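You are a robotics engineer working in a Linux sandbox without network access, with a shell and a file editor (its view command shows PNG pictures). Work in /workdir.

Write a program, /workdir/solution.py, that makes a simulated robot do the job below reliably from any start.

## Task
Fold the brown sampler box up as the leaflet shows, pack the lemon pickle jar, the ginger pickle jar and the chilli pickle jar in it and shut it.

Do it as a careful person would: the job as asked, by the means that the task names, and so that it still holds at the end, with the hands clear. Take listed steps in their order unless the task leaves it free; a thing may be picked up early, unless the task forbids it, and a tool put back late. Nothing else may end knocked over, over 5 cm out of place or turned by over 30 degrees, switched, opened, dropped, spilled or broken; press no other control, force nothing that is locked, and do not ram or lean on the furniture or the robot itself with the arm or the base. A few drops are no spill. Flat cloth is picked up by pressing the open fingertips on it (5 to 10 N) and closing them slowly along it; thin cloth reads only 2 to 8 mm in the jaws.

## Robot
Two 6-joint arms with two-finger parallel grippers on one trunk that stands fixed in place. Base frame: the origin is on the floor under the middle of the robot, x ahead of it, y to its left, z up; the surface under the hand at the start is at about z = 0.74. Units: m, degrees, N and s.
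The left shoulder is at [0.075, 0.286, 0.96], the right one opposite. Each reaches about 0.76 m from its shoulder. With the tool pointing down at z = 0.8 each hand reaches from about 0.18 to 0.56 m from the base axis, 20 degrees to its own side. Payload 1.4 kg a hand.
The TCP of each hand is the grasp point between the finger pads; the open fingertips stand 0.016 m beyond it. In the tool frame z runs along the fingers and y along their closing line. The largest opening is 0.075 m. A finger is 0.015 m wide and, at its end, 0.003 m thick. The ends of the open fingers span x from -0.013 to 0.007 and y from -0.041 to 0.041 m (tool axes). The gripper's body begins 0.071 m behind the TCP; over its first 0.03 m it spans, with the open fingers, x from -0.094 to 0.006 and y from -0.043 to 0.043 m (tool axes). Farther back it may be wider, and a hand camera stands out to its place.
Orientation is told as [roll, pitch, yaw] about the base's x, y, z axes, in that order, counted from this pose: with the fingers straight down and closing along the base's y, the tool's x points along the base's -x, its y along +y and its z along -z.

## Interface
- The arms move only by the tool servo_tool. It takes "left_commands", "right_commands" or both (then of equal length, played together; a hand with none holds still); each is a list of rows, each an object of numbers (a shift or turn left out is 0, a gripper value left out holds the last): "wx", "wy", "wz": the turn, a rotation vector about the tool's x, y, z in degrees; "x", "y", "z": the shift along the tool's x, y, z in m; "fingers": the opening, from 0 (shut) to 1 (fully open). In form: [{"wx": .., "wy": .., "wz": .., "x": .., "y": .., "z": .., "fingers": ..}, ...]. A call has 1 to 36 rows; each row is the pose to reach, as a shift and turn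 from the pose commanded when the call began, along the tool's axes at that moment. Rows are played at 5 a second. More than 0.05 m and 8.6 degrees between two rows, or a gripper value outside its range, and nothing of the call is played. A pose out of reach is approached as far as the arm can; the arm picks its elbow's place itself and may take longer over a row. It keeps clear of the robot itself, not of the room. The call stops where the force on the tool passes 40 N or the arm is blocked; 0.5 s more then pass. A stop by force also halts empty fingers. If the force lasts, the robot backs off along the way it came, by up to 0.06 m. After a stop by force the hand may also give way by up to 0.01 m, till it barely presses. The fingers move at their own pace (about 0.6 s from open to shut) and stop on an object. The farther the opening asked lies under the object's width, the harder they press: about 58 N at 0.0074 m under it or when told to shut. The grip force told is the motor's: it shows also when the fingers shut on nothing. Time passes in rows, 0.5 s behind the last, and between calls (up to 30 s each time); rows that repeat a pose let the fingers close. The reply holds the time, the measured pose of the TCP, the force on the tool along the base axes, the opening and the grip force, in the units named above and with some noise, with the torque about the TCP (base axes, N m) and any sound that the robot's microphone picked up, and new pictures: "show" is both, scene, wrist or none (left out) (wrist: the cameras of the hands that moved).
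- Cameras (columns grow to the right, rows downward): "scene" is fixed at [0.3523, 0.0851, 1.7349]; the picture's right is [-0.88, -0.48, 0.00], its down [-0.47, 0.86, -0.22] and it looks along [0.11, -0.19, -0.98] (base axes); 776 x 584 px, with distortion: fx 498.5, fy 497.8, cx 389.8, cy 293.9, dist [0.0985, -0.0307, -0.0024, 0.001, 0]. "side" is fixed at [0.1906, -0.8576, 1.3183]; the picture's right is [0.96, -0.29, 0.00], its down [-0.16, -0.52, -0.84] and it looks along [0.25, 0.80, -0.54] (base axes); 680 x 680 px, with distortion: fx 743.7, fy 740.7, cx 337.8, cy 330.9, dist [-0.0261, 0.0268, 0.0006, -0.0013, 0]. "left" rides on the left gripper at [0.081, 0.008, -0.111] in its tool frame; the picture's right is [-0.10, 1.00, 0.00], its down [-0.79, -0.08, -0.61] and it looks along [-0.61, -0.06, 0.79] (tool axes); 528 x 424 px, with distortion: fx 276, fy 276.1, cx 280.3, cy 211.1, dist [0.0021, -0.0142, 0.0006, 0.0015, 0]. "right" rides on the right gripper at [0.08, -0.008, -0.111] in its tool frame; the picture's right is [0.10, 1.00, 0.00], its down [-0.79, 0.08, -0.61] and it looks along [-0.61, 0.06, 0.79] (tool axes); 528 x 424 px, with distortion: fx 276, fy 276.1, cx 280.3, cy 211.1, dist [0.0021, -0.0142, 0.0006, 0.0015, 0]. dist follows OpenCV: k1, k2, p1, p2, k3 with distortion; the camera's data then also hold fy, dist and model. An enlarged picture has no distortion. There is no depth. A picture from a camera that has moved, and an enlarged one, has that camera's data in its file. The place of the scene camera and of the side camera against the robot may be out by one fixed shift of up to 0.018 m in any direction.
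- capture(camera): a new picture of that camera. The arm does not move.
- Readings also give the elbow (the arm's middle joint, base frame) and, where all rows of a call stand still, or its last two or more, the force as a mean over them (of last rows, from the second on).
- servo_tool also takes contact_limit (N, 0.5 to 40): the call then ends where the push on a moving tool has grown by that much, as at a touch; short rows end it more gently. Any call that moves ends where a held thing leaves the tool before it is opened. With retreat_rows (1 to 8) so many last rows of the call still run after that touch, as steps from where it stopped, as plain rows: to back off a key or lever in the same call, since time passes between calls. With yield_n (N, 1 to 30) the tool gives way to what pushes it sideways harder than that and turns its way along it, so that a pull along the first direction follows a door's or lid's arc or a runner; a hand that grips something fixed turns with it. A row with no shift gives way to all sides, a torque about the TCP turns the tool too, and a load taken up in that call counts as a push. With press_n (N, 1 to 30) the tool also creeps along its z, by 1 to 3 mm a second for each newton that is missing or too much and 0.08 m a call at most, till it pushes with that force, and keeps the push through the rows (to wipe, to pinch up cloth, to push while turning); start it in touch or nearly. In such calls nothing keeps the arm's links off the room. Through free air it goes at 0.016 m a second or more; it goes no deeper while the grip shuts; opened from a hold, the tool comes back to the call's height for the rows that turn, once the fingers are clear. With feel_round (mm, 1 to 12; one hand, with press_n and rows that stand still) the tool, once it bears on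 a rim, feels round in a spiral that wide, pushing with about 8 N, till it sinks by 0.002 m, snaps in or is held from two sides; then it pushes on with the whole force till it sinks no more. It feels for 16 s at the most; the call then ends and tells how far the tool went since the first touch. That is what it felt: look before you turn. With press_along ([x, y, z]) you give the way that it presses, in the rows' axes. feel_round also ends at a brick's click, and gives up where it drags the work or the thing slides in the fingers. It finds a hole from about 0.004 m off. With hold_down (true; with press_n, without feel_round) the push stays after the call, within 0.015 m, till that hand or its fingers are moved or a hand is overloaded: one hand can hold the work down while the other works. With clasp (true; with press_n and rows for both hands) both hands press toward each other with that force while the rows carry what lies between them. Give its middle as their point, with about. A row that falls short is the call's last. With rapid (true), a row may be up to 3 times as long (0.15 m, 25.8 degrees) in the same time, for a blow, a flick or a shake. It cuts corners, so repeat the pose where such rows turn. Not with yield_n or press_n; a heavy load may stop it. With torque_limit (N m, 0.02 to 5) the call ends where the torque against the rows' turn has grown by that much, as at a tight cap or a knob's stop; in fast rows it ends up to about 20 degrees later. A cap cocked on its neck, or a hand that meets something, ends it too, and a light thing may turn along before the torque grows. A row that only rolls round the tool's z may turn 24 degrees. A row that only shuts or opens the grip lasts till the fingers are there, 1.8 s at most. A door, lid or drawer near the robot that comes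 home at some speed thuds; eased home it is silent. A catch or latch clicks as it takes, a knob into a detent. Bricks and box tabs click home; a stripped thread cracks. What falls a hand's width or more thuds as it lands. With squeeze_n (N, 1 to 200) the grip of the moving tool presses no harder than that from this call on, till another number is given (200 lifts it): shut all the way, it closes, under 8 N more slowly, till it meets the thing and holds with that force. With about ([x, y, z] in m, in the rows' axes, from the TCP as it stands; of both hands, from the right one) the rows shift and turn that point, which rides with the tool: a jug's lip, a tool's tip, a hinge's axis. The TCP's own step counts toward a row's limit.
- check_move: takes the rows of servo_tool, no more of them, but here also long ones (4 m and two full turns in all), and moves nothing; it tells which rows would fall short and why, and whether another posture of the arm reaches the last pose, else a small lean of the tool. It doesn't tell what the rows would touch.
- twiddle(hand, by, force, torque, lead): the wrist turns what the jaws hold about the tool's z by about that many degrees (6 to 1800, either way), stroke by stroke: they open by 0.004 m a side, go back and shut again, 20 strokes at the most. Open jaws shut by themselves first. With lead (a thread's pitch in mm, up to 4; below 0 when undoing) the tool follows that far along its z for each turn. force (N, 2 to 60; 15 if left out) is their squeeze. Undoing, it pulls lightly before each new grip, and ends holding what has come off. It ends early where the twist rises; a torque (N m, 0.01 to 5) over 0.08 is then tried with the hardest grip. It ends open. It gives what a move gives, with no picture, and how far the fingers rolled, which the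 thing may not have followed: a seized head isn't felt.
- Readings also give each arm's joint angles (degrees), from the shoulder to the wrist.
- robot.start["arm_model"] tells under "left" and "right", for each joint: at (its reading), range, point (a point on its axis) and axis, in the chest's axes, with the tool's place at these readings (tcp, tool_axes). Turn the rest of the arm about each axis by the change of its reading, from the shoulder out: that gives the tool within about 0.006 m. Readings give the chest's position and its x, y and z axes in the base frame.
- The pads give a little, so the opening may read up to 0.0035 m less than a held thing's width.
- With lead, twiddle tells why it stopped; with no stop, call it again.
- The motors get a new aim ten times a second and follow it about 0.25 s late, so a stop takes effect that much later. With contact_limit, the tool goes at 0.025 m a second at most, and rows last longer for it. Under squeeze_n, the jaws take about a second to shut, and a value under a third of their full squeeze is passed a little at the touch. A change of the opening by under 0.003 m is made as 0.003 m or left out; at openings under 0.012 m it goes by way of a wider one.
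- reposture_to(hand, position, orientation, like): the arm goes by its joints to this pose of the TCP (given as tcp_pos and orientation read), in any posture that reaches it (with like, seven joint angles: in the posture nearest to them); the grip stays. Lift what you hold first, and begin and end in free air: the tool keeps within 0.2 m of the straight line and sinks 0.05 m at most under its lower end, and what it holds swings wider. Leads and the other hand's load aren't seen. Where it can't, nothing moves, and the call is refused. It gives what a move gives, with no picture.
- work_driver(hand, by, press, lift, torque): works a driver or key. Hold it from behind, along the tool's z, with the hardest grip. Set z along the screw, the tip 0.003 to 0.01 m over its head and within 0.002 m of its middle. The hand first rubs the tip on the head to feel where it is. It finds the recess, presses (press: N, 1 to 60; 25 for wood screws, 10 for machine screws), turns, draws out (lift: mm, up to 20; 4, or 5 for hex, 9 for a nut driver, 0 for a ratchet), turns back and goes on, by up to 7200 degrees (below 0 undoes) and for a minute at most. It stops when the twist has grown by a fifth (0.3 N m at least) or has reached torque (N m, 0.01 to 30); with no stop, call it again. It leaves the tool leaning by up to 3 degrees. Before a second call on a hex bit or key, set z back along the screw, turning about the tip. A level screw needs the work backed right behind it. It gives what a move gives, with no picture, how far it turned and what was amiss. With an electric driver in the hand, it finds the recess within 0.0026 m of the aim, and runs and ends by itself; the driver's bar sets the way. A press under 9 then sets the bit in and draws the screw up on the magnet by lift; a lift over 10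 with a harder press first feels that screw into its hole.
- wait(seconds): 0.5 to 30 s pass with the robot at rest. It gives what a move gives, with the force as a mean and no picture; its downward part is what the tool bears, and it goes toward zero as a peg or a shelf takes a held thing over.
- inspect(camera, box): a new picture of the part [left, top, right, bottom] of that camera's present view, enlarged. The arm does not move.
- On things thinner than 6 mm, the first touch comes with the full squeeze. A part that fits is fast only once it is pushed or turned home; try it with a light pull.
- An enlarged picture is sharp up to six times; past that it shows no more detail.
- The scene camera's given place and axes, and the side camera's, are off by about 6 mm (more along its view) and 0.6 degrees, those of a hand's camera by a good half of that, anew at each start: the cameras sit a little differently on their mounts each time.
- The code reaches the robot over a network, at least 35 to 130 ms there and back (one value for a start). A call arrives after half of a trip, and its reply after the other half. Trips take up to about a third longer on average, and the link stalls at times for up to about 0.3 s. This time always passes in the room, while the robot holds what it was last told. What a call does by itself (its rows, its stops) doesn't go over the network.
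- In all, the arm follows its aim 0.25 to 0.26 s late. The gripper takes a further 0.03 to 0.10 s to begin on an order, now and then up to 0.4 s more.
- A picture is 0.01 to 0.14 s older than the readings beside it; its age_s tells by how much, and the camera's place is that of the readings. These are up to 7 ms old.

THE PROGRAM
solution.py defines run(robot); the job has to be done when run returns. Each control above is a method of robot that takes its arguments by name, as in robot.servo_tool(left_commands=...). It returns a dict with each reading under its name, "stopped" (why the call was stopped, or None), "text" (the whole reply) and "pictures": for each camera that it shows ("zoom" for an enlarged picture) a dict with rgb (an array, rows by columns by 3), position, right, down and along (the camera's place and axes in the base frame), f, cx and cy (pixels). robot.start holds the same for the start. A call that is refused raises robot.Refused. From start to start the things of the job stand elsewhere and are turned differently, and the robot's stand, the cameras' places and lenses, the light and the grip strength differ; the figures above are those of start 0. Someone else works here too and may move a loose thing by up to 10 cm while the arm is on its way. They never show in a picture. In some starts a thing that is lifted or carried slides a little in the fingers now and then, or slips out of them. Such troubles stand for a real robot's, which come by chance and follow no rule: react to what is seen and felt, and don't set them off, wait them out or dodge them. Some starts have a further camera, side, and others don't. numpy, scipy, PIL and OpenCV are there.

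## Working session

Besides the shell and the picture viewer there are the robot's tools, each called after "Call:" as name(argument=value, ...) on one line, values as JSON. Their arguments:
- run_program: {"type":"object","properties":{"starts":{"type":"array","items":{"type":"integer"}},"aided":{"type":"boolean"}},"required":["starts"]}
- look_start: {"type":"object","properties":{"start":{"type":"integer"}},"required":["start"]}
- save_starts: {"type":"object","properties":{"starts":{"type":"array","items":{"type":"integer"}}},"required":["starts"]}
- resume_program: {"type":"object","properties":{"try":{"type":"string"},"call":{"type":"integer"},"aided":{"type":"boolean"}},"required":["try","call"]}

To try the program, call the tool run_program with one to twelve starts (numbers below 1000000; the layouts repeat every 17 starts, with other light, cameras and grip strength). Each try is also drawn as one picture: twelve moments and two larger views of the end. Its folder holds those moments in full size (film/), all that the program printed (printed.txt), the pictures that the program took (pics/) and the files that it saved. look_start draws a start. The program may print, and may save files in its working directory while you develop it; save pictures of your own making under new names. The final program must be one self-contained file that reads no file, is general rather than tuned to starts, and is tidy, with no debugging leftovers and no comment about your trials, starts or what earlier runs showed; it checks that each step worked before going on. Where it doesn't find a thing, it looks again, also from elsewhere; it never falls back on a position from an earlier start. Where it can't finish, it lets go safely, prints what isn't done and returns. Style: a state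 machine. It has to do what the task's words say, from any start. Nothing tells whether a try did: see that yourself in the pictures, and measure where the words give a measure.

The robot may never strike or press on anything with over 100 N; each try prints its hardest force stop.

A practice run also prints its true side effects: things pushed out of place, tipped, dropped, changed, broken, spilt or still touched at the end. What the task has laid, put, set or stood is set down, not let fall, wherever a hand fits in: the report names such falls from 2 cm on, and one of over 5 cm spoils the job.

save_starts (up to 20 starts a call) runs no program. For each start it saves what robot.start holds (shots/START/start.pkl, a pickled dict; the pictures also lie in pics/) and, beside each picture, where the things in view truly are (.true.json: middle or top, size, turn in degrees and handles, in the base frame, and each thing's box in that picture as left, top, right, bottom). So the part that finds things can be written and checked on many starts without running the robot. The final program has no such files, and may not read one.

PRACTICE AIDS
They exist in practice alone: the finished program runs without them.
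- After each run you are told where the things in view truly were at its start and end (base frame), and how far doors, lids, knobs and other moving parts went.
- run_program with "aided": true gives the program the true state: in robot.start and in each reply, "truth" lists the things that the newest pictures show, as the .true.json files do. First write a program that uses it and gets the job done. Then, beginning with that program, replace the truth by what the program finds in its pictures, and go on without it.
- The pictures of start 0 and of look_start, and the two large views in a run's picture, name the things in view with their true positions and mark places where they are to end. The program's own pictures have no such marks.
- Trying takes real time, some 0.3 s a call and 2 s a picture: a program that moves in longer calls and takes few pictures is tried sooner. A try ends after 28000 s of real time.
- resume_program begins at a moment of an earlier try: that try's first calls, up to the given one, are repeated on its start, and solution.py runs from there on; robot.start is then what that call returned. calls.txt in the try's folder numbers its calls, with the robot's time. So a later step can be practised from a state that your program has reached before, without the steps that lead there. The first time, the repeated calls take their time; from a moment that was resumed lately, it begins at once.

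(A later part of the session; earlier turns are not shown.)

```bash
cd /workdir && cat src/m4_hands.py
```

```text
# ---------------------------------------------------------------- moves and looks that all steps share

REST = {'left': Aim(np.array([0.27, 0.27, 0.95]), facing(0)), 'right': Aim(np.array([0.27, -0.42, 0.95]), facing(0))}

# The places of the table that a hand looks at in search of a jar.
LOOKOUTS = [('left', 0.55, 0.1), ('right', 0.58, -0.08), ('left', 0.45, 0.2), ('left', 0.42, -0.05), ('right', 0.4, -0.3)]

# Grips on a jar, each reaching farther than the last: the hand's pitch, and how far the fingertips pass the jar's middle.
GRIPS = ((22, 3), (30, 5), (38, 7), (45, 8), (50, 8), (55, 8), (59, 7), (59, 3))

# The hand's pitches between which a fallen jar is turned up, the fullest turn first.
RIGHTING = ((-30, 55), (-17, 55), (-30, 45), (-5, 55), (-17, 45), (-30, 30), (3, 57))

# How a jar is moved: by which hand, in which grip, and how far the hand is swung round at the jar and at its new place.
Move = collections.namedtuple('Move', 'hand grip swing place last_swing')


def raised(aim, millimetres, opening=None):
    return Aim(aim.tip + UP * millimetres / 1000, aim.R, aim.opening if opening is None else opening)


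def withdrawn(aim, millimetres, opening=None):
    return Aim(aim.tip - aim.R[:, 2] * millimetres / 1000, aim.R, aim.opening if opening is None else opening)


class Hands:
    """What the two hands can do with the box, and what they know of it."""

    def __init__(self, robot):
        self.tracker = Tracker()
        self.rig = Rig(robot, self.tracker)
        self.arms = self.rig.arms
        self.found, self.done, self.pinching, self.failures = set(), set(), set(), collections.Counter()
        self.depth, self.surveyed, self.pinch_radius, self.tipped, self.picked = 0.70, False, 20, None, None
        self.stowed, self.fallen, self.upset, self.tried = {}, {}, set(), []

    def go(self, hand, aims, **options):
        self.rig.move({hand: aims}, **options)

    def planner(self, hand, opening, without=None, load=0):
        """The wall, told by x + y, stands well behind the jars as they are first found, but may be close behind one that is moved later."""
        places = {jar: self.tracker.jar(jar) for jar in LIDS if jar in self.found}
        wall = max([self.depth + 0.07] + [place[:2].sum() + 0.04 for place in places.values()])
        return Planner(self.rig, hand, [place for jar, place in places.items() if jar != without], wall, opening, load)

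    def travel(self, hand, goal):
        """Goes to an aim by a way that keeps clear of everything."""
        arm = self.arms[hand]
        if arm.astray > 0.01:
            arm.command, arm.stopped = arm.reading, True
        q, margin, _ = arm.solve(goal)
        require(margin > -3, 'a pose is out of reach')
        opening = arm.width if goal.opening is None else goal.opening
        postures, cut = self.planner(hand, max(opening, arm.width)).route(q)
        require(cut < 0.09, f'the {hand} hand finds no free way')
        aims = [arm.true_pose(q, *arm.chain.forward(q)[:2])._replace(opening=goal.opening) for q in postures[:-1]]
        self.go(hand, aims + [goal], pace=0.5 if postures[:, 2].min() < Chain.ELBOW_EASY * RAD else 1, squeeze_n=200)
        self.rig.settle(hand)

    def resting(self, hand):
        return np.linalg.norm(self.arms[hand].pose.tip - REST[hand].tip) < 0.04

    def rest(self, hand):
        if not self.resting(hand):
            self.travel(hand, REST[hand])

    def rest_both(self):
        for hand in HANDS:
            self.rest(hand)

    def view(self, camera):
        return self.rig.view(camera, self.tracker.box.point((-60, 0, 30)))

    def search(self, headings):
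        """Finds the box anew in the fixed camera's picture."""
        view, tracker = self.rig.view('scene'), self.tracker
        before, found = tracker.state, []
        for place in spot_box(view.picture, tracker.eye(view), tracker.surface(), tracker.box.origin, headings):
            tracker.put(*place, 10)
            found.append(self.explain([view], 0, sag=10))
            tracker.state = before
        state = max(found, key=lambda fit: fit[0])[2]
        require(state, 'the box is not to be seen')
        tracker.state = state

    def explain(self, views, slide, guesses=({},), spread=0, lead=1, sag=0):
        """The best fit to these views, if the box has slid and its lid has sagged by about this much: score, support and state."""
        tracker, before, best = self.tracker, self.tracker.state, (0, 0, None)
        for guess in guesses:
            tracker.loosen(slide, **{crease: sag for crease in ('back', 'lid') if self.slope() > 20})
            for crease, angle in guess.items():
                tracker.expect(crease, angle, spread)
            fits = [fit for view in views if (fit := tracker.observe(view))]
            score = sum(fit['score'] for fit in fits) * (lead if guess is guesses[0] else 1)
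            if score > best[0] + (0.5 if best[2] else 0.15):
                best = score, min(fit['quality'] for fit in fits), tracker.state
            tracker.state = before
        return best

    def locate(self, *cameras, guesses=({},), spread=9, lead=1):
        """Looks at the box with these cameras, and searches for it if they do not show it where it was.
        Of several guesses at the angles of its creases, the one that leads to the best fit is taken; the first may have a lead.
        Gives the views."""
        views = [self.view(camera) for camera in cameras]
        score, quality, state = self.explain(views, 0, guesses, spread, lead)
        for slide, sag in [(0, 10)] * (20 < self.slope() < 120) + [(15, 0)]:
            if quality < 0.66:
                other = self.explain(views, slide, guesses, spread, lead, sag)
                if other[0] > 1.3 * score + 0.5 and other[1] > 0.6:
                    score, quality, state = other
        if state is None:
            if 'scene' not in cameras:
                return self.locate('scene', *cameras, guesses=guesses, spread=spread, lead=lead)
            self.search(self.tracker.heading + np.arange(-40, 41, 5))
            state = self.explain(views, 0, guesses, spread, lead)[2]
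        self.tracker.state = state or self.tracker.state
        for jar, place in self.stowed.items():
            self.tracker.put_jar(jar, self.tracker.box.point(place), 4)
        if 'scene' in cameras and self.slope() < 85:
            self.notice_moved_jars(views[cameras.index('scene')])
        return views

    def find_leaflet(self):
        """Sees where the leaflet stands. Until then the hands keep away from the whole far side of the table."""
        views = [self.rig.view('scene')]
        for azimuth in (-50, -35):
            if not self.tracker.leaflet:
                self.travel('left', Aim(np.array([0.35, -0.02, 1.02]), facing(azimuth, 50), 75))
                views.append(self.rig.view('left'))
                self.tracker.leaflet = spot_leaflet([(view.picture, self.tracker.eye(view)) for view in views])
        self.rest('left')

    def slope(self):
        return self.tracker.angle('back') + self.tracker.angle('lid')

    def measure(self, crease, angles, *cameras):
        """The angle of a crease that has been worked and should now be near one of these angles."""
        self.locate(*cameras, guesses=[{crease: angle} for angle in angles])
        return self.tracker.angle(crease)

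    def approach(self, hand, goal, *cameras):
        """Goes to goal() and looks, until that place holds still."""
        for _ in range(3):
            aim = goal()
            self.travel(hand, aim)
            self.locate(*cameras, hand)
            if np.linalg.norm(goal().tip - aim.tip) < 0.015:
                return
        raise Trouble('the box does not stay where it was seen')

    def pinch(self, hand, aim, thinnest, thickest, what):
        """Shuts the jaws. Where the grip stays weak, as on card that they have met askew, they follow it up with a steady squeeze."""
        arm = self.arms[hand]
        self.go(hand, [aim._replace(opening=0)] * 4, squeeze_n=200)
        if arm.grip < 30:
            self.go(hand, [Aim(opening=0)] * 8, squeeze_n=40)
        require(thinnest < arm.width < thickest, f'{what} is not in the jaws')

    def hold_down(self, hand, u, v, pitch):
        """Pins the blank to the table with the shut fingertips."""
        def aim():
            tip = self.tracker.box.point((u, v, 3))
            return Aim(tip, facing(self.arms[hand].radial(tip), pitch), 0)

        self.approach(hand, lambda: raised(aim(), 60))
        self.go(hand, [raised(aim(), z) for z in (25, 12, 6, 2)] + [aim()._replace(force=-UP * n) for n in (4, 8, 8)])
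        level = raised(aim(), (self.arms[hand].pose.tip - aim().tip)[2] * 1000)
        self.go(hand, [level._replace(force=-UP * n) for n in (12, 18)])

    def lift_off(self, hand):
        self.go(hand, [raised(self.arms[hand].pose, z) for z in (10, 70)])

    def side(self, s, u=0):
        return self.tracker.box.crease((u, s * 81.5, HALF), (0, s, 0), (-1, 0, 0))

    def front(self, v=0):
        return self.tracker.box.crease((86.5, v, HALF), (1, 0, 0), ALONG)

    def on_far_wall(self, angle, opening, radius=20, force=None):
        return self.side(-1, -42).astride(angle, opening, radius, 24, force)

    def press_far_wall(self, angle, newtons):
        """Keeps the pinched far wall at an angle and the tray pressed on the table."""
        self.go('right', [self.on_far_wall(angle, 0, self.pinch_radius, -UP * min(newtons, 7))] * 2, pace=0.3)
        if newtons > 7:
            self.pinch_radius = np.linalg.norm(self.side(-1).local(self.arms['right'].pose.tip)[::2])
            self.go('right', [self.on_far_wall(angle, 0, self.pinch_radius, -UP * newtons)])
        self.tracker.expect('far wall', angle, 2)

    def on_roll(self, v, z, opening, pitch, lean=90):
        return self.front(v).jaws((-3.5, 0, z - HALF), lean, opening, pitch)

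    def take_far_wall(self):
        if 'right' not in self.pinching:
            self.approach('right', lambda: self.on_far_wall(self.tracker.angle('far wall'), 40, 90))
            aim = self.on_far_wall(self.tracker.angle('far wall'), 40)
            self.go('right', [aim])
            self.pinch('right', aim, 1, 4.5, 'the far wall')
            self.pinching.add('right')
            self.pinch_radius = np.linalg.norm(self.side(-1).local(self.arms['right'].pose.tip)[::2])

    def take_front_wall(self):
        if 'left' not in self.pinching:
            self.approach('left', lambda: self.on_roll(10, 85, 40, 35))
            self.go('left', [self.on_roll(10, 12, 40, 35)])
            self.pinch('left', self.on_roll(10, 12, 0, 35), 7.5, 12, 'the front wall')
            self.pinching.add('left')

    def let_go(self, hand):
        """Opens the jaws off the wall that they pinch and draws them back."""
        if hand in self.pinching:
            pose = self.arms[hand].pose._replace(opening=28)
            self.go(hand, [pose] * 3 + [withdrawn(pose, 25), raised(withdrawn(pose, 25), 50)], squeeze_n=200)
            self.pinching.discard(hand)
            self.tracker.loosen(2)

    def grip_on_box(self, hand):
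        """A function that gives the hand's aim for a frame of the box that it holds."""
        box, grip = self.tracker.box, self.arms[hand].pose
        return lambda to: Aim(to.point(box.local(grip.tip)), to.axes @ box.axes.T @ grip.R)

    def box_place(self):
        return *self.tracker.box.origin[:2], self.tracker.heading

    def way_to(self, place):
        return np.linspace(self.box_place(), place, 7)

    def swept(self, *places):
        """The points of the table that the box passes over on its way to these places, with room to fold and to hold it."""
        u, v, _ = self.tracker.outline.cloud.T
        needed = self.tracker.outline.cloud[(u < 135) & (np.abs(v) < 105) | ('front wall' not in self.done)]
        return cKDTree(np.vstack([lying(*at).point(needed)[:, :2] for place in places for at in self.way_to(place)]))

    def carry(self, hand, place):
        """Slides the box, which the hand has pinched, to another place and presses it flat there."""
        for tolerance in (5, 9):
            if self.misplaced(place, tolerance):
                require(not self.jars_near(self.swept(place), 0.02), 'a jar stands in the way')
                aim_for = self.grip_on_box(hand)
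                aims = [raised(aim_for(lying(*at)), 2) for at in self.way_to(place)]
                self.go(hand, aims + [raised(aims[-1], -2)._replace(force=-UP * n) for n in (0, 5, 8, 8, 3)], pace=0.5)
                self.tracker.put(*place, 4)
                self.locate('scene', hand)

    def misplaced(self, place, tolerance):
        return np.abs(np.subtract(self.box_place(), place) / (0.001, 0.001, 0.4)).max() > tolerance

    # ---- jars

    def packed(self, jar):
        return np.abs(self.tracker.box.local(self.tracker.jar(jar))[:2]).max() < 68

    def jars_near(self, points, distance):
        return [jar for jar in LIDS if not self.packed(jar) and points.query(self.tracker.jar(jar)[:2])[0] < distance]

    def notice_moved_jars(self, view):
        for jar in self.found - self.done - self.upset:
            seen = spot_lid(view.picture, self.tracker.eye(view), jar)
            if seen and seen[1] < CLEAR_LID and np.linalg.norm((seen[0] - self.tracker.jar(jar))[:2]) > 0.025:
                self.tracker.put_jar(jar, seen[0], 10)

    def sight_fallen(self, view, jar):
        if lies := spot_fallen(view.picture, self.tracker.eye(view), jar):
            self.tracker.put_jar(jar, lies[0], 5)
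            self.fallen[jar] = lies[1]

    def see_jars(self, camera, early=False):
        """Tells the jars that a camera shows. Those that may have been upset are also looked for on their sides."""
        view = self.rig.view(camera)
        (self.tracker.calibrate if early else self.tracker.observe)(view)
        for jar in self.upset - set(self.fallen):
            self.sight_fallen(view, jar)
        seen = {jar for jar in LIDS if jar in self.fallen or self.tracker.sight(view, jar)}
        self.found |= seen
        return seen

    def look_out(self, hand, place):
        """Brings the hand's camera to where it has this place in view, and tells the jars that it sees."""
        def viewpoint(height):
            back = max(distance - 0.57, 0.01, (height + 0.03) * math.tan((pitch + 12) * RAD) - 0.11)
            return Aim(place + rot(UP, azimuth) @ (-back, 0, height), facing(azimuth, pitch), 75)

        azimuth, distance, planner = self.arms[hand].radial(place), self.arms[hand].distance(place), self.planner(hand, 75)
        pitch = np.clip((distance - 0.38) * 160, 10, 30)
        self.travel(hand, max(map(viewpoint, (0.11, 0.15, 0.19, 0.23)), key=lambda aim: min(planner.rate([aim], ignore=('arm', 'elbow')), 18)))
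        return self.see_jars(hand)

    def find_jars(self, wanted):
        """Looks for jars with the fixed camera, and then with the hands: first where they were last seen."""
        missing = set(wanted) - self.see_jars('scene')
        last_seen = [(min(HANDS, key=lambda hand: self.arms[hand].distance(place)), *place[:2])
                     for place in map(self.tracker.jar, sorted(missing & self.found))]
        for hand, x, y in last_seen + LOOKOUTS:
            if missing:
                missing -= self.look_out(hand, np.array([x, y, TABLE]))
                self.rest(hand)
        self.upset |= missing
        require(not missing, 'not to be seen: the jar of ' + ' and '.join(sorted(missing)))
        if not self.surveyed:
            self.depth, self.surveyed = max([self.depth] + [self.tracker.jar(jar)[:2].sum() + 0.035 for jar in wanted]), True

    def jar_aim(self, hand, place, grip, swing, opening=68):
        """The fingertips astride a jar; the flatter the hand, the higher, so that its camera clears the table."""
        (c, s), azimuth = cs(grip[0]), self.arms[hand].radial(place) + swing
        height = np.clip(23 + 90 * s - 138 * c, 11, 34)
        return Aim(place + rot(UP, azimuth) @ (grip[1], 0, height) / 1000, facing(azimuth, grip[0]), opening)

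    def grasps(self, jar):
        """Ways to take a jar, the best first: merit, hand, grip and swing. The hand is swung far round only if nothing else fits."""
        place, options = self.tracker.jar(jar), []
        for swings in ((0, 25, -25), (45, -45, 65, -65)):
            for hand in HANDS:
                planner = self.planner(hand, 68, jar)
                for (rank, grip), swing in itertools.product(enumerate(GRIPS), swings):
                    aim = self.jar_aim(hand, place, grip, swing)
                    room = planner.rate([self.above(aim), aim], ignore=('table', 'arm'))
                    if room > -5:
                        options.append((min(room, 12) - 2.2 * rank - 0.1 * abs(swing) + 3 * (hand == 'left'), hand, grip, swing))
            if options:
                break
        return sorted(options, reverse=True)

    @staticmethod
    def above(aim):
        return raised(withdrawn(aim, 30), 55 - 30 * -aim.R[2, 2])

    def plan_move(self, jar, targets, least=0):
        """The best way to bring a jar to one of the targets (places, with the hand's azimuth there or None)."""
        for _, hand, grip, swing in self.grasps(jar):
            planner = self.planner(hand, 56, jar)
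            for place, azimuth in targets:
                if self.arms[hand].distance(place) < 0.51 + grip[0] / 250:
                    for to in (0, 25, -25) if azimuth is None else (azimuth - self.arms[hand].radial(place),):
                        aim = self.jar_aim(hand, place, grip, to)
                        if planner.rate([aim, raised(aim, 66)], ignore=('table', 'arm')) > least:
                            return Move(hand, grip, swing, place, to)
        return None

    def look_at_jar(self, hand, jar):
        """Looks at a jar with the hand that is to move it; tells whether it stands where it was seen before."""
        place = self.tracker.jar(jar)
        self.rest(HANDS[1 - HANDS.index(hand)])
        if jar not in self.look_out(hand, place):
            self.rest(hand)
            self.find_jars([jar])
            return False
        return np.linalg.norm(self.tracker.jar(jar) - place) < 0.02 and jar not in self.fallen

    def pick(self, jar, move):
        """Grips a jar as planned; tells whether it did, which it does not if the jar turns out to stand elsewhere."""
        hand = move.hand
        if not self.look_at_jar(hand, jar):
            return False
        place = self.tracker.jar(jar)
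        above = self.above(self.jar_aim(hand, place, move.grip, move.swing, 75))
        self.travel(hand, above)
        self.tracker.put_jar(jar, place, 10)
        if jar not in self.see_jars(hand) and self.look_at_jar(hand, jar):
            self.travel(hand, above)
        if np.linalg.norm(self.tracker.jar(jar) - place) > 0.02 or jar in self.fallen:
            return False
        self.grip_jar(hand, jar, self.jar_aim(hand, self.tracker.jar(jar), move.grip, move.swing))
        return True

    def grip_jar(self, hand, jar, aim):
        self.upset.add(jar)
        self.picked = aim.tip, aim.R
        self.go(hand, [self.above(aim), withdrawn(aim, 15), aim], pace=0.5)
        self.pinch(hand, aim, 38, 47, f'the {jar} jar')

    def release_jar(self, hand, jar, aim, place, lid_azimuth=None):
        """Lowers a jar until it stands, or lies with its lid facing this way, lets it go and looks at it."""
        self.go(hand, [raised(aim, z) for z in (12, 5, 1, -1, -1)], pace=0.6, holding=True)
        require(self.arms[hand].width > 38, f'the {jar} jar slipped out of the jaws')
        self.tracker.put_jar(jar, place, 4)
        if lid_azimuth is not None:
            self.fallen[jar] = lid_azimuth
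        aim = aim._replace(opening=54)
        self.go(hand, [aim] * 3 + [raised(aim, 25), raised(withdrawn(aim, 15), 70)])
        self.see_jars(hand)
        self.upset -= {jar} - set(self.fallen)

    def set_down(self, jar, move, pocket=None):
        """Carries a gripped jar upright, no higher than it must, and stands it at the planned place or in a pocket of the box."""
        def between(k, height):
            swing = move.swing + (move.last_swing - move.swing) * k
            return raised(self.jar_aim(hand, begin + (move.place - begin) * k, move.grip, swing, 0), height)

        hand, begin, shares = move.hand, self.tracker.jar(jar), np.linspace(0, 1, 15)
        planner, aims, height = self.planner(hand, 46, jar, 0.024), [], 15
        for k, then in zip(shares, shares[1:]):
            height = next((h for h in (15, 54) if h >= height and planner.rate([between(then, h)], ignore=('table', 'wall', 'elbow')) > 11), 68)
            aims += [between(k, height)]
        self.go(hand, aims + [between(1, height)], pace=0.5, holding=True)
        if pocket:
            self.tracker.loosen(1)
            self.locate('scene', hand)
            move = move._replace(place=self.tracker.box.point(pocket))
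            self.go(hand, [between(1, height)] * 2, pace=0.6, holding=True)
        self.release_jar(hand, jar, between(1, 0), move.place)

    def plan_righting(self, jar, lid_azimuth):
        """Plans to turn a fallen jar so nearly upright that it stands, or else to lay it where that can be done.
        Gives the hand, its aims from the grip to the release, the jar's place there, and its lid's azimuth if it still lies."""
        def holding(hand, x, y, swing, pitch, height=22):
            R = facing(self.arms[hand].radial(np.array([x, y, 0])) + swing, pitch)
            return Aim(np.array([x, y, TABLE + height / 1000]) + R[:, 2] * 0.008, R, 0)

        @functools.cache
        def fits(hand, *at):
            return planners[hand].rate([holding(hand, *at), self.above(holding(hand, *at))], ignore=('arm', 'elbow')) > -1

        def ways(hand, x, y, azimuth, pitch, last_pitch):
            swing = round((azimuth - self.arms[hand].radial(np.array([x, y, 0])) + 180) % 360 - 180)
            if fits(hand, x, y, swing, pitch):
                ends = ((*spot[:2], to, last_pitch) for spot in spots[hand] for to in (0, 30, -30, 60, -60, 90, -90, 115, -115))
                yield from (((x, y, swing, pitch), end) for end in itertools.islice((end for end in ends if fits(hand, *end)), 12))

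        def turns(x, y, azimuth):
            for pitches, hand, flip in itertools.product(RIGHTING, HANDS, (0, 1)):
                c, s = cs(90 - pitches[1] + pitches[0])
                for first, last in ways(hand, x, y, azimuth + 180 * flip, pitches[flip], pitches[1 - flip]):
                    yield hand, (*first, 22), (*last, 20 * c + 22 * s), None

        def shifts(x, y, azimuth):
            for pitch, hand, offset in itertools.product((25, 35, 45, 55), HANDS, (0, 180, 90, -90)):
                for first, last in ways(hand, x, y, azimuth + offset, pitch, pitch):
                    after = self.arms[hand].radial(np.r_[last[:2], 0]) + last[2] - offset
                    if any(turns(*last[:2], after)):
                        yield hand, (*first, 22), (*last, 22), after

        planners, lies = {hand: self.planner(hand, 62, jar) for hand in HANDS}, (*self.tracker.jar(jar)[:2], lid_azimuth)
        free = self.free_spots(jar, self.swept(self.box_place()), 0.3)
        spots = {hand: sorted(free, key=self.arms[hand].distance)[:24:3] for hand in HANDS}
        for hand, first, last, after in itertools.chain(itertools.islice(turns(*lies), 40), itertools.islice(shifts(*lies), 40)):
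            course = [holding(hand, *at) for at in np.linspace(first, last, 12)]
            for height in (25, 75):
                aims = [raised(aim, height) for aim in course]
                if self.planner(hand, 46, jar, 0.03).rate(aims, ignore=('arm', 'elbow')) > 2:
                    return hand, [course[0], *aims, course[-1]], last[:2], after
        raise Trouble(f'there is no way to stand the {jar} jar up')

    def stand_jar(self, jar):
        """Takes a fallen jar, turns it upright in the air and stands it on the table."""
        self.rest_both()
        self.sight_fallen(self.rig.view('scene', self.tracker.jar(jar), 0.12), jar)
        hand, (grip, *aims, last), place, after = self.plan_righting(jar, self.fallen.pop(jar))
        self.travel(hand, self.above(grip)._replace(opening=68))
        self.grip_jar(hand, jar, grip._replace(opening=68))
        self.go(hand, aims, pace=0.5, holding=True)
        self.release_jar(hand, jar, last, place, after)

    def nudging(self, hand, jar, beyond, pushed):
        """The shut fingers on their side, at arm's length, with their straight edge against a jar that they have pushed this far."""
        shoulder, place, side = self.arms[hand].chain.points[0], self.tracker.jar(jar), 1 if hand == 'right' else -1
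        distance = self.arms[hand].distance(place)
        axes = rot(UP, self.arms[hand].radial(place) + side * (pushed - 28) / 1000 / distance / RAD)
        tip = np.r_[shoulder[:2], TABLE + 0.021] + axes[:, 0] * (distance + beyond / 1000)
        return Aim(tip, frame(axes @ way(-19), axes[:, 1] * side), 0)

    def nudge_jar(self, jar):
        """Pushes a jar that is too far off for a grip sideways, towards the other arm."""
        ways = []
        for hand in HANDS:
            self.look_at_jar(hand, jar)
        for hand, beyond, far in itertools.product(HANDS, range(16, -5, -2), (60, 40, 25)):
            aims = [self.nudging(hand, jar, beyond, pushed) for pushed in (-18, 20, far)]
            room = self.planner(hand, 0, jar).rate(aims + [raised(aims[0], 45)], ignore=('table', 'arm', 'elbow'))
            if room > 0:
                ways.append((min(room, 15) / 2 + beyond + far / 10, hand, beyond, far))
        require(ways, f'the {jar} jar is out of reach')
        _, hand, beyond, far = max(ways)
        aims = [self.nudging(hand, jar, beyond, pushed) for pushed in [-18] * 2 + steps(-18, far, 4) + [far - 16] * 2]
        self.rest(HANDS[1 - HANDS.index(hand)])
        self.travel(hand, raised(aims[0], 45))
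        self.upset.add(jar)
        self.go(hand, [raised(aims[0], 15)] + aims + [raised(aims[-1], 45)], pace=0.5)
        self.tracker.put_jar(jar, aims[-3].tip + aims[-3].R[:, 0] * 0.028, 15)

    def elbow_room(self, jar, place):
        return min(np.linalg.norm(place - self.tracker.jar(other)) for other in LIDS if other != jar)

    def free_spots(self, jar, keep_clear, least_depth):
        """Places on the table within easy reach that keep clear of these points and of the other jars."""
        spots = [np.array([(a + b) / 2, (a - b) / 2, TABLE]) for a in np.arange(self.depth, least_depth, -0.02) for b in np.arange(0.33, 0.68, 0.02)]
        return [spot for spot in spots if keep_clear.query(spot[:2])[0] > 0.038 and self.elbow_room(jar, spot) > 0.052
                and min(arm.distance(spot) for arm in self.arms.values()) < 0.645]

    def shift_jar(self, jar, keep_clear):
        """Stands a jar at the nearest free spot that has not been tried before."""
        def drawback(spot):
            tried = any(np.linalg.norm(spot - other) < 0.035 for other in self.tried)
            return np.linalg.norm(spot - self.tracker.jar(jar)) + 8 * max(0.075 - self.elbow_room(jar, spot), 0) + 0.15 * tried

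        if jar in self.fallen:
            return self.stand_jar(jar)
        if not self.grasps(jar):
            return self.nudge_jar(jar)
        targets = [(spot, None) for spot in sorted(self.free_spots(jar, keep_clear, 0.5), key=drawback)[:30]]
        move = self.plan_move(jar, targets, 8) or self.plan_move(jar, targets)
        require(move, f'there is no way to move the {jar} jar')
        if self.pick(jar, move):
            self.tried.append(move.place)
            self.set_down(jar, move)
```

```bash
cd /workdir && sed -n 1,360p src/m5_job.py
```

```text
# ---------------------------------------------------------------- the job

# Where the box is worked on (x, y, heading), so that both arms reach the part in hand.
CLAW_PLACE = (0.395, -0.12, 46)
EAR_PLACE = (0.402, -0.05, 55)
FRONT_EAR_PLACE = (0.385, -0.04, 55)
ROLL_PLACE = (0.335, -0.125, 53)
TIP_PLACE = (0.41, -0.03, 48)
LID_PLACE = (0.415, -0.03, 60)
WING_PLACE = (0.418, -0.02, 51)
SHUT_PLACE = (0.396, -0.028, 75)

# The steps of the job in their order: the state that begins each, and what it gets done.
STEPS = (('side_walls', ('far wall', 'near wall')), ('back_ears', ('near back ear', 'far back ear')),
         ('front_ears', ('near front ear', 'far front ear')), ('roll_front', ('front wall',)), ('back_wall', ('back wall',)),
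         ('crease_lid', ('lid crease',)), ('wings', ('near wing', 'far wing')), ('flap', ('flap',)), ('pack', tuple(LIDS)),
         ('lower_lid', ('flap in the tray',)), ('press_lid', ('shut lid',)))

# The least angles at which the creases have to stay for the later steps.
LEAST = {'near back ear': 84, 'far back ear': 84, 'near front ear': 62, 'far front ear': 70, 'near wing': 86, 'far wing': 86, 'flap': 52}

# The creases that the rolled front wall holds, and their angles.
HELD_BY_FRONT = (('near wall', 89), ('far wall', 89), ('near front ear', 90), ('far front ear', 90))

# The angles at which the creased lid comes to rest while the box is open.
OPEN_LID = dict(back=13, lid=41, flap=68)

# The angle of the back wall while a finger holds it against the ears.
HELD_BACK = 86

# The gap in millimetres that the hands should have at a working place, and the shifts that may give it, the smallest first.
ENOUGH_ROOM = 15
PLACE_SHIFTS = np.array(sorted(itertools.product(range(-12, 37, 6), (-8, 0, 8, 16, 24, 36, 48), (-6, -3, 0)),
                               key=lambda shift: math.hypot(*shift[:2], 4 * shift[2]))) * (0.001, 0.001, 1)

TABLE_EDGE = 0.3
POCKETS = ((22, -40, 3), (-38, -6, 3), (25, 21, 3))


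class Job(Hands):
    """The state machine: each state does one step, checks it and names the next state."""
    ear_place, flap_place, shut_place, hook = EAR_PLACE, SHUT_PLACE, SHUT_PLACE, None

    def survey(self):
        self.rest_both()
        self.search(np.arange(-180, 180, 5))
        self.see_jars('scene')
        for hand, views in (('right', ((40, 0, 35), (20, 20, -35))), ('left', ((60, 20, 35), (90, 30, -35)))):
            for u, v, lean in views:
                tip = self.tracker.box.point((u, v, 130))
                tip[:2] = np.clip(tip[:2], (0.34, -0.07), (0.42, 0.05))
                R = facing(self.arms[hand].radial(tip), 15) @ rot([1, 0, 0], lean * 0.6) @ rot(UP, lean)
                self.travel(hand, Aim(tip, R, 75))
                self.see_jars(hand, early=True)
            self.rest(hand)
        self.find_leaflet()
        return self.clear_table

    def room_at(self, place, poses, **creases):
        """The least gap to the room and the robot's body in these poses, if the box lay at this place with these creases."""
        before = self.tracker.state
        self.tracker.put(*place, 1)
        for crease, angle in creases.items():
            self.tracker.expect(crease, angle, 1)
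        room = min(self.planner(hand, aim.opening).rate([aim], ignore=('table', 'card', 'jar', 'arm', 'elbow')) for hand, aim in poses())
        self.tracker.state = before
        return room

    def roomy_place(self, usual, poses, **creases):
        """The place nearest to the usual one at which these poses have enough room, or else the one with most room."""
        rooms = []
        for place in usual + PLACE_SHIFTS:
            rooms.append(self.room_at(place, poses, **creases))
            if rooms[-1] > ENOUGH_ROOM:
                return place
        return usual + PLACE_SHIFTS[np.argmax(rooms - np.linspace(0, 4, len(rooms)))]

    def shutting_poses(self):
        return [('right', self.at_back(-200, 25, 33, gap=20)), ('right', self.at_back(-180, 11, 19)), ('left', self.at_front(147, 90, 62))]

    def choose_places(self):
        """Fits the places at which the hands need most room to this room, and to how the arms have turned out to hang."""
        if 'far back ear' not in self.done:
            self.ear_place = self.roomy_place(EAR_PLACE, lambda: [('right', aim) for aim in self.back_ear_aims(1)[0:12:3]], **{'near wall': 73})
        self.flap_place = self.roomy_place(SHUT_PLACE, lambda: [('right', self.on_flap(self.lid(22), 25, 160, 0)),
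                                                                ('left', self.on_roll(10, 12, 9, 35))], back=16, lid=42)
        self.shut_place = self.roomy_place(SHUT_PLACE, self.shutting_poses)

    def clear_table(self):
        """Stands fallen jars up, and moves those aside that stand where the box is going to be worked on."""
        if loose := [jar for jar in LIDS if jar not in self.done]:
            self.find_jars(loose)
            self.choose_places()
            places = (CLAW_PLACE, self.ear_place, FRONT_EAR_PLACE, ROLL_PLACE) if 'front wall' not in self.done \
                else (TIP_PLACE, LID_PLACE, WING_PLACE, self.flap_place, self.shut_place) if 'flap' not in self.done else (self.shut_place,)
            swept = self.swept(*places)
            if in_the_way := list(self.fallen) or self.jars_near(swept, 0.031):
                for jar in sorted(in_the_way, key=lambda jar: -self.tracker.jar(jar)[:2].sum()):
                    self.shift_jar(jar, swept)
                self.rest_both()
                return self.clear_table
        return self.next_step()

    def next_step(self):
        return next(getattr(self, state) for state, parts in STEPS if not self.done.issuperset(parts))

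    # ---- side walls

    def side_walls(self):
        """Chooses a wall that is still to be raised, and the place on it where the right hand has most room."""
        todo = [s for s in (-1, 1) if SIDES[s] + ' wall' not in self.done]
        if not todo:
            return self.next_step()
        if todo == [1]:
            self.place_tray(CLAW_PLACE)
        planner, options = self.planner('right', 74), []
        for top, u, s in itertools.product((145, 135), (0, -25, 25, -50, 50), todo):
            crease, lean = self.side(s, u), min(top, 138) if s > 0 else top
            aims = [crease.finger(np.array([-14, 0, z]), 87, 74, pitch=pitch) for z, pitch in ((45, 0), (7, 16), (0, 0))]
            aims.append(self.clawing(crease, np.zeros(3), lean + 3, 45, 27))
            x, y, _ = crease.point((60, 0, 0))
            room = min(25, planner.rate(aims, ignore=('table', 'card')), (x - y - TABLE_EDGE) * 707)
            options.append((room - (145 - top) + self.tracker.angle(SIDES[s] + ' wall'), s, u, lean))
        room, *self.hook = max(options, key=lambda option: option[0])
        if room < 0 and len(todo) == 2 or room < -30 and todo == [-1]:
            return self.pull_blank
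        require(room > -30, 'the side wall is out of reach')
        return self.claw_wall

    def pull_blank(self):
        """Draws the flat blank closer, with both fingertips on the table behind its far edge or its front edge."""
        def behind(pitch, gap, z, newtons=0):
            tip = self.tracker.box.point(np.add(edge, np.multiply(outward, gap)) + UP * z)
            return Aim(tip, facing(bearing(self.tracker.box.axes @ outward), pitch), 75, -UP * newtons)

        offset = self.tracker.box.local(lying(*EAR_PLACE).origin)
        edge, outward = min((((-72, -131, 0), (0, -1, 0)), ((192.6, 0, 0), (1, 0, 0))), key=lambda option: offset @ option[1])
        stroke = np.clip(-offset @ outward, 30, 130)
        ways = [(hand, pitch) for pitch in (10, 20, 30, 40) for hand in ('right', 'left') if self.planner(hand, 75).rate(
            [behind(pitch, 24, 60), behind(pitch, 24, 0), behind(pitch, -stroke, 0)], ignore=('table', 'card', 'leaflet', 'arm')) > 3]
        require(ways, 'the blank is out of reach')
        hand, pitch = ways[0]
        self.approach(hand, lambda: behind(pitch, 18, 60), 'scene')
        self.go(hand, [behind(pitch, 18, z) for z in (25, 12, 6, 2)] + [behind(pitch, 18, 1, 4)] * 2)
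        level = self.tracker.box.local(self.arms[hand].pose.tip)[2]
        self.go(hand, [behind(pitch, gap, level, 3) for gap in steps(18, 6 - stroke, 6)] + [behind(pitch, 10 - stroke, z) for z in (level, 15, 70)])
        self.tracker.put(*self.tracker.box.point(np.multiply(outward, -stroke))[:2], self.tracker.heading, 12)
        self.locate('scene', hand)
        self.rest(hand)
        return self.clear_table

    @staticmethod
    def clawing(crease, tip, lean, gap, newtons):
        """The jaws shut on a wall's width, the inner finger pressed into the crease; less so, once the wall has risen."""
        k = ramp(lean, 105, 140)
        return crease.finger(tip, lean, gap, gap - 8, force=-way(90 + 14 * k) * newtons * (1 - 0.2 * k))

    def over_wall(self, x, z, gap, newtons=0, pitch=0):
        """The jaws upright across the chosen side wall, told by the inner fingertip."""
        return self.side(*self.hook[:2]).finger(np.array([x, 0, z]), 86.5, gap, pitch=pitch, force=-UP * newtons)._replace(at=None)

    def claw_wall(self):
        """One finger stands in the crease, the other hooks the wall's edge, and the hand leans inward.
        The wall keeps half of that bend, so that it takes a few strokes."""
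        def inner_tip():
            return crease.local(arm.pose.tip) - way(86.5 - 90) * arm.width / 2

        (s, u, top), arm = self.hook, self.arms['right']
        wall = SIDES[s] + ' wall'
        self.approach('right', lambda: self.over_wall(-14, 45, 73.5, pitch=8), *(['scene'] if self.tracker.angle(wall) < 15 else []))
        crease, angle = self.side(s, u), self.tracker.angle(wall)
        if angle > 36:
            return self.pinch_wall
        self.go('right', [self.over_wall(-14, z, 73.5, pitch=z / 6) for z in (25, 12, 6, 3)] + [self.over_wall(-14, 2, 73.5, n) for n in (5, 10, 10)])
        level = inner_tip()[2]
        newtons, span = 27 - 5 * ramp(angle, 5, 25) - self.failures['claw_wall'], 49.5 * cs(angle)[0]
        self.go('right', [self.over_wall(-10, level, 61.5, 12)] + [self.over_wall(-3, level, 49.5, n) for n in (12, 12, newtons, newtons)])
        newtons -= np.clip(arm.force[2] - newtons + 2, 0, 12)
        self.go('right', [self.over_wall(-3, level, 49.5, newtons)])
        self.tracker.loosen(2, **{wall: 15})
        self.go('right', [Aim(opening=gap) for gap in steps(49.5, span - 10, 3.5) + [span - 10] for _ in range(3)], squeeze_n=24)
        width, tip = arm.width, inner_tip()
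        self.go('right', [self.clawing(crease, tip, lean, width, newtons) for lean in [88.5] + steps(88.5, top, 6) + [top] * 2])
        self.go('right', [crease.finger(tip, top, gap, force=-UP * 10) for gap in (width, 57.5, 57.5)] + [crease.finger(tip + UP * 5, top, 59.5)]
                + [crease.finger(tip + (-9, 0, 8), lean, 68) for lean in steps(top, 86.5)] + [self.over_wall(-14, 45, 73.5, pitch=8)], squeeze_n=200)
        self.measure(wall, (angle / 2 + 28, angle, 72), 'right')
        return self.claw_wall

    def pinch_wall(self):
        """The jaws rise with the edge of the steep wall while they close, which turns it upright between them."""
        wall = SIDES[self.hook[0]] + ' wall'
        self.go('right', [self.over_wall(*at, pitch=16) for at in ((-14, 20, 73.5), (-14, 7, 73.5), (-8, 6, 55))])
        self.go('right', [self.over_wall(*at, pitch=16) for at in ((-5, 6, 45), (-4, 12, 34), (-3, 16, 24), (-3, 18, 15), (-3, 18, 8))], pace=0.15)
        self.pinch('right', self.side(*self.hook[:2]).astride(88, 0, 16, 16), 1, 4.5, f'the {wall}')
        self.tracker.expect(wall, 86, 3)
        self.tracker.loosen(4)
        self.locate('right')
        self.carry('right', CLAW_PLACE if self.hook[0] < 0 and 'near wall' not in self.done else self.ear_place)
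        return self.bend_wall

    def bend_wall(self):
        """Bends the pinched wall far enough inward that it stays up."""
        def astride(angle, opening, out=0):
            return crease.astride(angle, opening, radius + out, 16)

        s, tip = self.hook[0], self.arms['right'].pose.tip
        wall, crease = SIDES[s] + ' wall', self.side(s, self.tracker.box.local(tip)[0])
        radius = np.clip(crease.local(tip)[2] - 3, 16, 26)
        self.go('right', [astride(angle, 0) for angle in steps(88, 145)])
        self.rig.wait(15)
        require(self.arms['right'].width > 1, f'the {wall} slipped out of the jaws')
        self.go('right', [astride(angle, 0) for angle in steps(145, 82)] + [astride(82, 30, out) for out in (1, 9, 69)])
        self.tracker.loosen(4)
        require(self.measure(wall, (76, 45), 'right', 'scene') > 60, f'the {wall} does not stay up')
        self.done.add(wall)
        return self.side_walls

    # ---- ears

    def back_ears(self):
        self.place_tray(self.ear_place)
        self.rest('right')
        self.hold_down('left', 165, 20, 25)
        for s in SIDES:
            self.fold_ear('right', f'{SIDES[s]} back ear', lambda: self.back_ear_aims(s))
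        self.lift_off('left')
        return self.front_ears

    def place_tray(self, place):
        """Brings the tray back to its place, should it have slid away."""
        if self.misplaced(place, 11):
            self.take_far_wall()
            self.carry('right', place)
            self.let_go('right')

    def front_ears(self):
        self.rest('left')
        self.take_far_wall()
        self.carry('right', FRONT_EAR_PLACE)
        self.press_far_wall(84, 12)
        self.fold_ear('left', 'near front ear', self.near_front_ear_aims)
        self.fold_ear('left', 'far front ear', self.far_front_ear_aims)
        self.press_far_wall(84, 0)
        return self.roll_front

    def fold_ear(self, hand, ear, aims):
        if ear not in self.done:
            self.approach(hand, lambda: aims()[0])
            self.go(hand, aims())
            self.tracker.loosen(2, **{ear.split()[0] + ' wall': 6})
            guesses = [{ear: angle} for angle in (90, 75, 45, 10)]
            views = self.locate(*HANDS, 'scene', guesses=guesses)
            # An ear is so small that the guesses are compared once more, now that the box's place is settled.
            self.tracker.state = self.explain(views, 0, guesses, 9)[2] or self.tracker.state
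            require(self.tracker.angle(ear) > LEAST[ear], f'the {ear} does not stay in')
            self.done.add(ear)

    def at_ear(self, s, end, along, inside, height=26, gap=0, lean=86, pitch=0, yaw=0, push=(0, 0)):
        """The inner fingertip, told from the hinge of an ear at the back (end -1) or the front (end 1)."""
        wall, crease, beyond = self.tracker.angle(SIDES[s] + ' wall'), self.side(s, end * 83.2), ALONG * -end
        inward, (c, n) = way(wall + 90), cs(pitch)
        tip = way(wall) * height + inward * inside + beyond * along
        aim = crease.aim(tip, -way(lean) * c - ALONG * n, rot(np.cross(beyond, inward), yaw) @ ALONG, gap, beyond * push[0] + inward * push[1], tip)
        return aim._replace(tip=aim.tip + aim.R[:, 1] * np.sign(aim.R[:, 1] @ crease.axes[:, 0]) * gap / 2000)

    def back_ear_aims(self, s):
        """One finger sweeps the ear round and squeezes it against the side wall, which the other finger backs.
        The hand leans away from the ear at first, so that it pushes low down and does not tip the wall over."""
        def sweep(angle, height=26):
            c, n = cs(angle)
            return self.at_ear(s, -1, 45 * c + 12 * ramp(angle, 50, 100), np.interp(angle, (70, 150), (45, 40)) * n - 5 * c, height,
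                               np.interp(angle, (20, 75, 100, 150), (0, 58, 57, 36)), np.interp(angle, (-20, 15, 30, 80), (82, 67, 67, 86)),
                               np.interp(angle, (20, 80), (10 - 10 * s, 28)), np.interp(angle, (10, 45, 60, 100), (22, 48, 48, 0)),
                               np.array([-n, c]) * 2.5 * ramp(angle, 0, 60))

        def astride(along, inside, gap, pitch=28, height=24):
            return self.at_ear(s, -1, along, inside, height, gap, pitch=pitch)

        return [sweep(-20, 75), sweep(-20, 45)] + [sweep(angle) for angle in [-20] + steps(-20, 150, 10)] \
            + [astride(-30, 20, 32), astride(-41, 12, 24)] + [astride(-41, 4.5, 6)._replace(opening=0)] * 5 \
            + [astride(-41, 14, 26)] * 2 + [astride(-41, 14, 26, 25, 55), astride(-35, 14, 26, 15, 80)]

    def near_front_ear_aims(self):
        def sweep(angle, height=26):
            c, n = cs(angle)
            inside = 43 * n - 5 * c
            return self.at_ear(1, 1, 44 * c + 8 * ramp(angle, 0, 70), inside, height, max(0, inside + 12), np.interp(angle, (30, 110), (60, 86)),
                               10 - 6 * ramp(angle, 0, 70), 0, np.array([-n, c]) * 2.5 * ramp(angle, 0, 60))

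        return [sweep(-20, 75), sweep(-20, 45)] + [sweep(angle) for angle in [-20] + steps(-20, 140, 10) + [140] * 4] \
            + [self.at_ear(1, 1, -27, 30, height, 42, pitch=pitch) for height, pitch in ((26, 4), (50, 8), (75, 14))]

    def far_front_ear_aims(self):
        """The shut fingers draw the ear in and press it against its wall, which the other hand holds."""
        def sweep(angle, height=28):
            c, n = cs(angle)
            crease = self.front(-84 + 46 * n - 14 * max(c, 0) + 9 * ramp(angle, 100, 150))
            return crease.jaws((46 * c - 3.3, 0, height), 75, 0, np.interp(angle, (0, 90, 140), (32, 26, 33)),
                               np.array([-n, c, 0]) * 3 * ramp(angle, 0, 60))

        angles = [-15] + steps(-15, 165, 10) + [165] * 4 + steps(165, 115)
        return [sweep(-15, 80), sweep(-15, 50)] + [sweep(angle) for angle in angles] + [sweep(115, 85)]

    # ---- front wall

    def get_under_front(self):
        """Sets the near wall upright; then the right hand lifts the tray so that the left fingers get under the front wall."""
        def beside(angle, up=0):
            return self.side(1, 45).jaws(way(angle) * 38 + way(angle - 90) * 5 + UP * up, np.interp(angle, (40, 86), (72, 83)), 0)

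        def low(u, z):
            return self.front(25).jaws((u - 86.5, 0, z - HALF), 47, 0, 18)

        self.approach('left', lambda: beside(40, 45))
        self.go('left', [beside(40)] + [beside(angle) for angle in steps(40, 96) + [96] * 3 + steps(96, 55, 3)] + [beside(40), beside(40, 45)])
        self.tracker.expect('near wall', 73, 4)
        self.approach('left', lambda: low(205, 70))
        grip = self.arms['right'].pose
        self.go('right', [raised(grip, 26)._replace(R=rot(self.tracker.box.axes[:, 1], -6) @ grip.R)], pace=0.25)
        self.go('left', [low(212, 40), low(210, 11), low(168, 9)])
        self.go('right', [raised(grip, 12)], pace=0.3)

    def roll_front(self):
        """One left finger raises the front wall and rolls the inner wall over the ears; the other backs the front wall.
        The inner wall is rocked on the way, which lets an ear that it has caught creep back into its place."""
        def behind(front, roll, closing=0):
            """The inner finger behind the inner wall, with the front wall at one angle and the roll at another."""
            radius = 23 + 10 * max(ramp(front, 55, 90), ramp(roll, 22, 60)) + 8 * ramp(roll, 130, 155)
            tip = way(front) * 49.1 + way(front + roll / 2) * 6.9 + way(front + roll) * radius + way(front + roll - 90) * 3
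            lean, gap = np.interp(closing, (90, 135, 158), (60, 85, 91)), np.interp(closing, (90, 135, 158), (60, 41, 28))
            return self.front(25).finger(tip, lean - 13 * ramp(roll, 22, 10), gap * ramp(roll, 22, 72), pitch=16)

        self.take_far_wall()
        self.carry('right', ROLL_PLACE)
        front, roll = self.tracker.angle('front'), min(90, self.tracker.angle('top') + self.tracker.angle('inner'))
        if front < 20:
            self.get_under_front()
            front, roll = 5, 10
        else:
            entry = behind(front - 8, roll - 12)
            self.travel('left', withdrawn(entry, 60))
            self.go('left', [entry])
        self.press_far_wall(76, 15)
        self.go('left', [behind(a, max(roll, 10 + a * 0.13)) for a in steps(front, 90, 7)])
        self.press_far_wall(88, 15)
        self.go('left', [behind(90, a) for a in steps(max(roll, 22), 90) + [100, 112, 112, 100, 88, 88] * 4])
        self.go('left', [behind(90, a, a) for a in steps(84, 152, 6)])
        for _ in range(3):
            if self.arms['left'].width > 10.8:
                self.go('left', [behind(90, 158, 158)] * 3
                        + [self.on_roll(25, z, opening, 16, lean) for z, opening, lean in ((10, 18, 90), (11, 10, 88))]
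                        + [self.on_roll(25, 12, 0, 16, 87)] * 4)
        require(7.5 < self.arms['left'].width < 11.5, 'the front wall does not roll shut')
        self.pinching.add('left')
        for name, angle in (('front', 90), ('top', 64), ('inner', 116), *HELD_BY_FRONT):
            self.tracker.expect(name, angle, 2)
        self.locate('left')
        self.go('left', [self.on_roll(25, 20, 13, 16)] * 2)
        for newtons in (8, 8, 8, 12, 18):
            self.go('left', [self.on_roll(42, 20, 13, 35)] * 2, squeeze_n=200)
```

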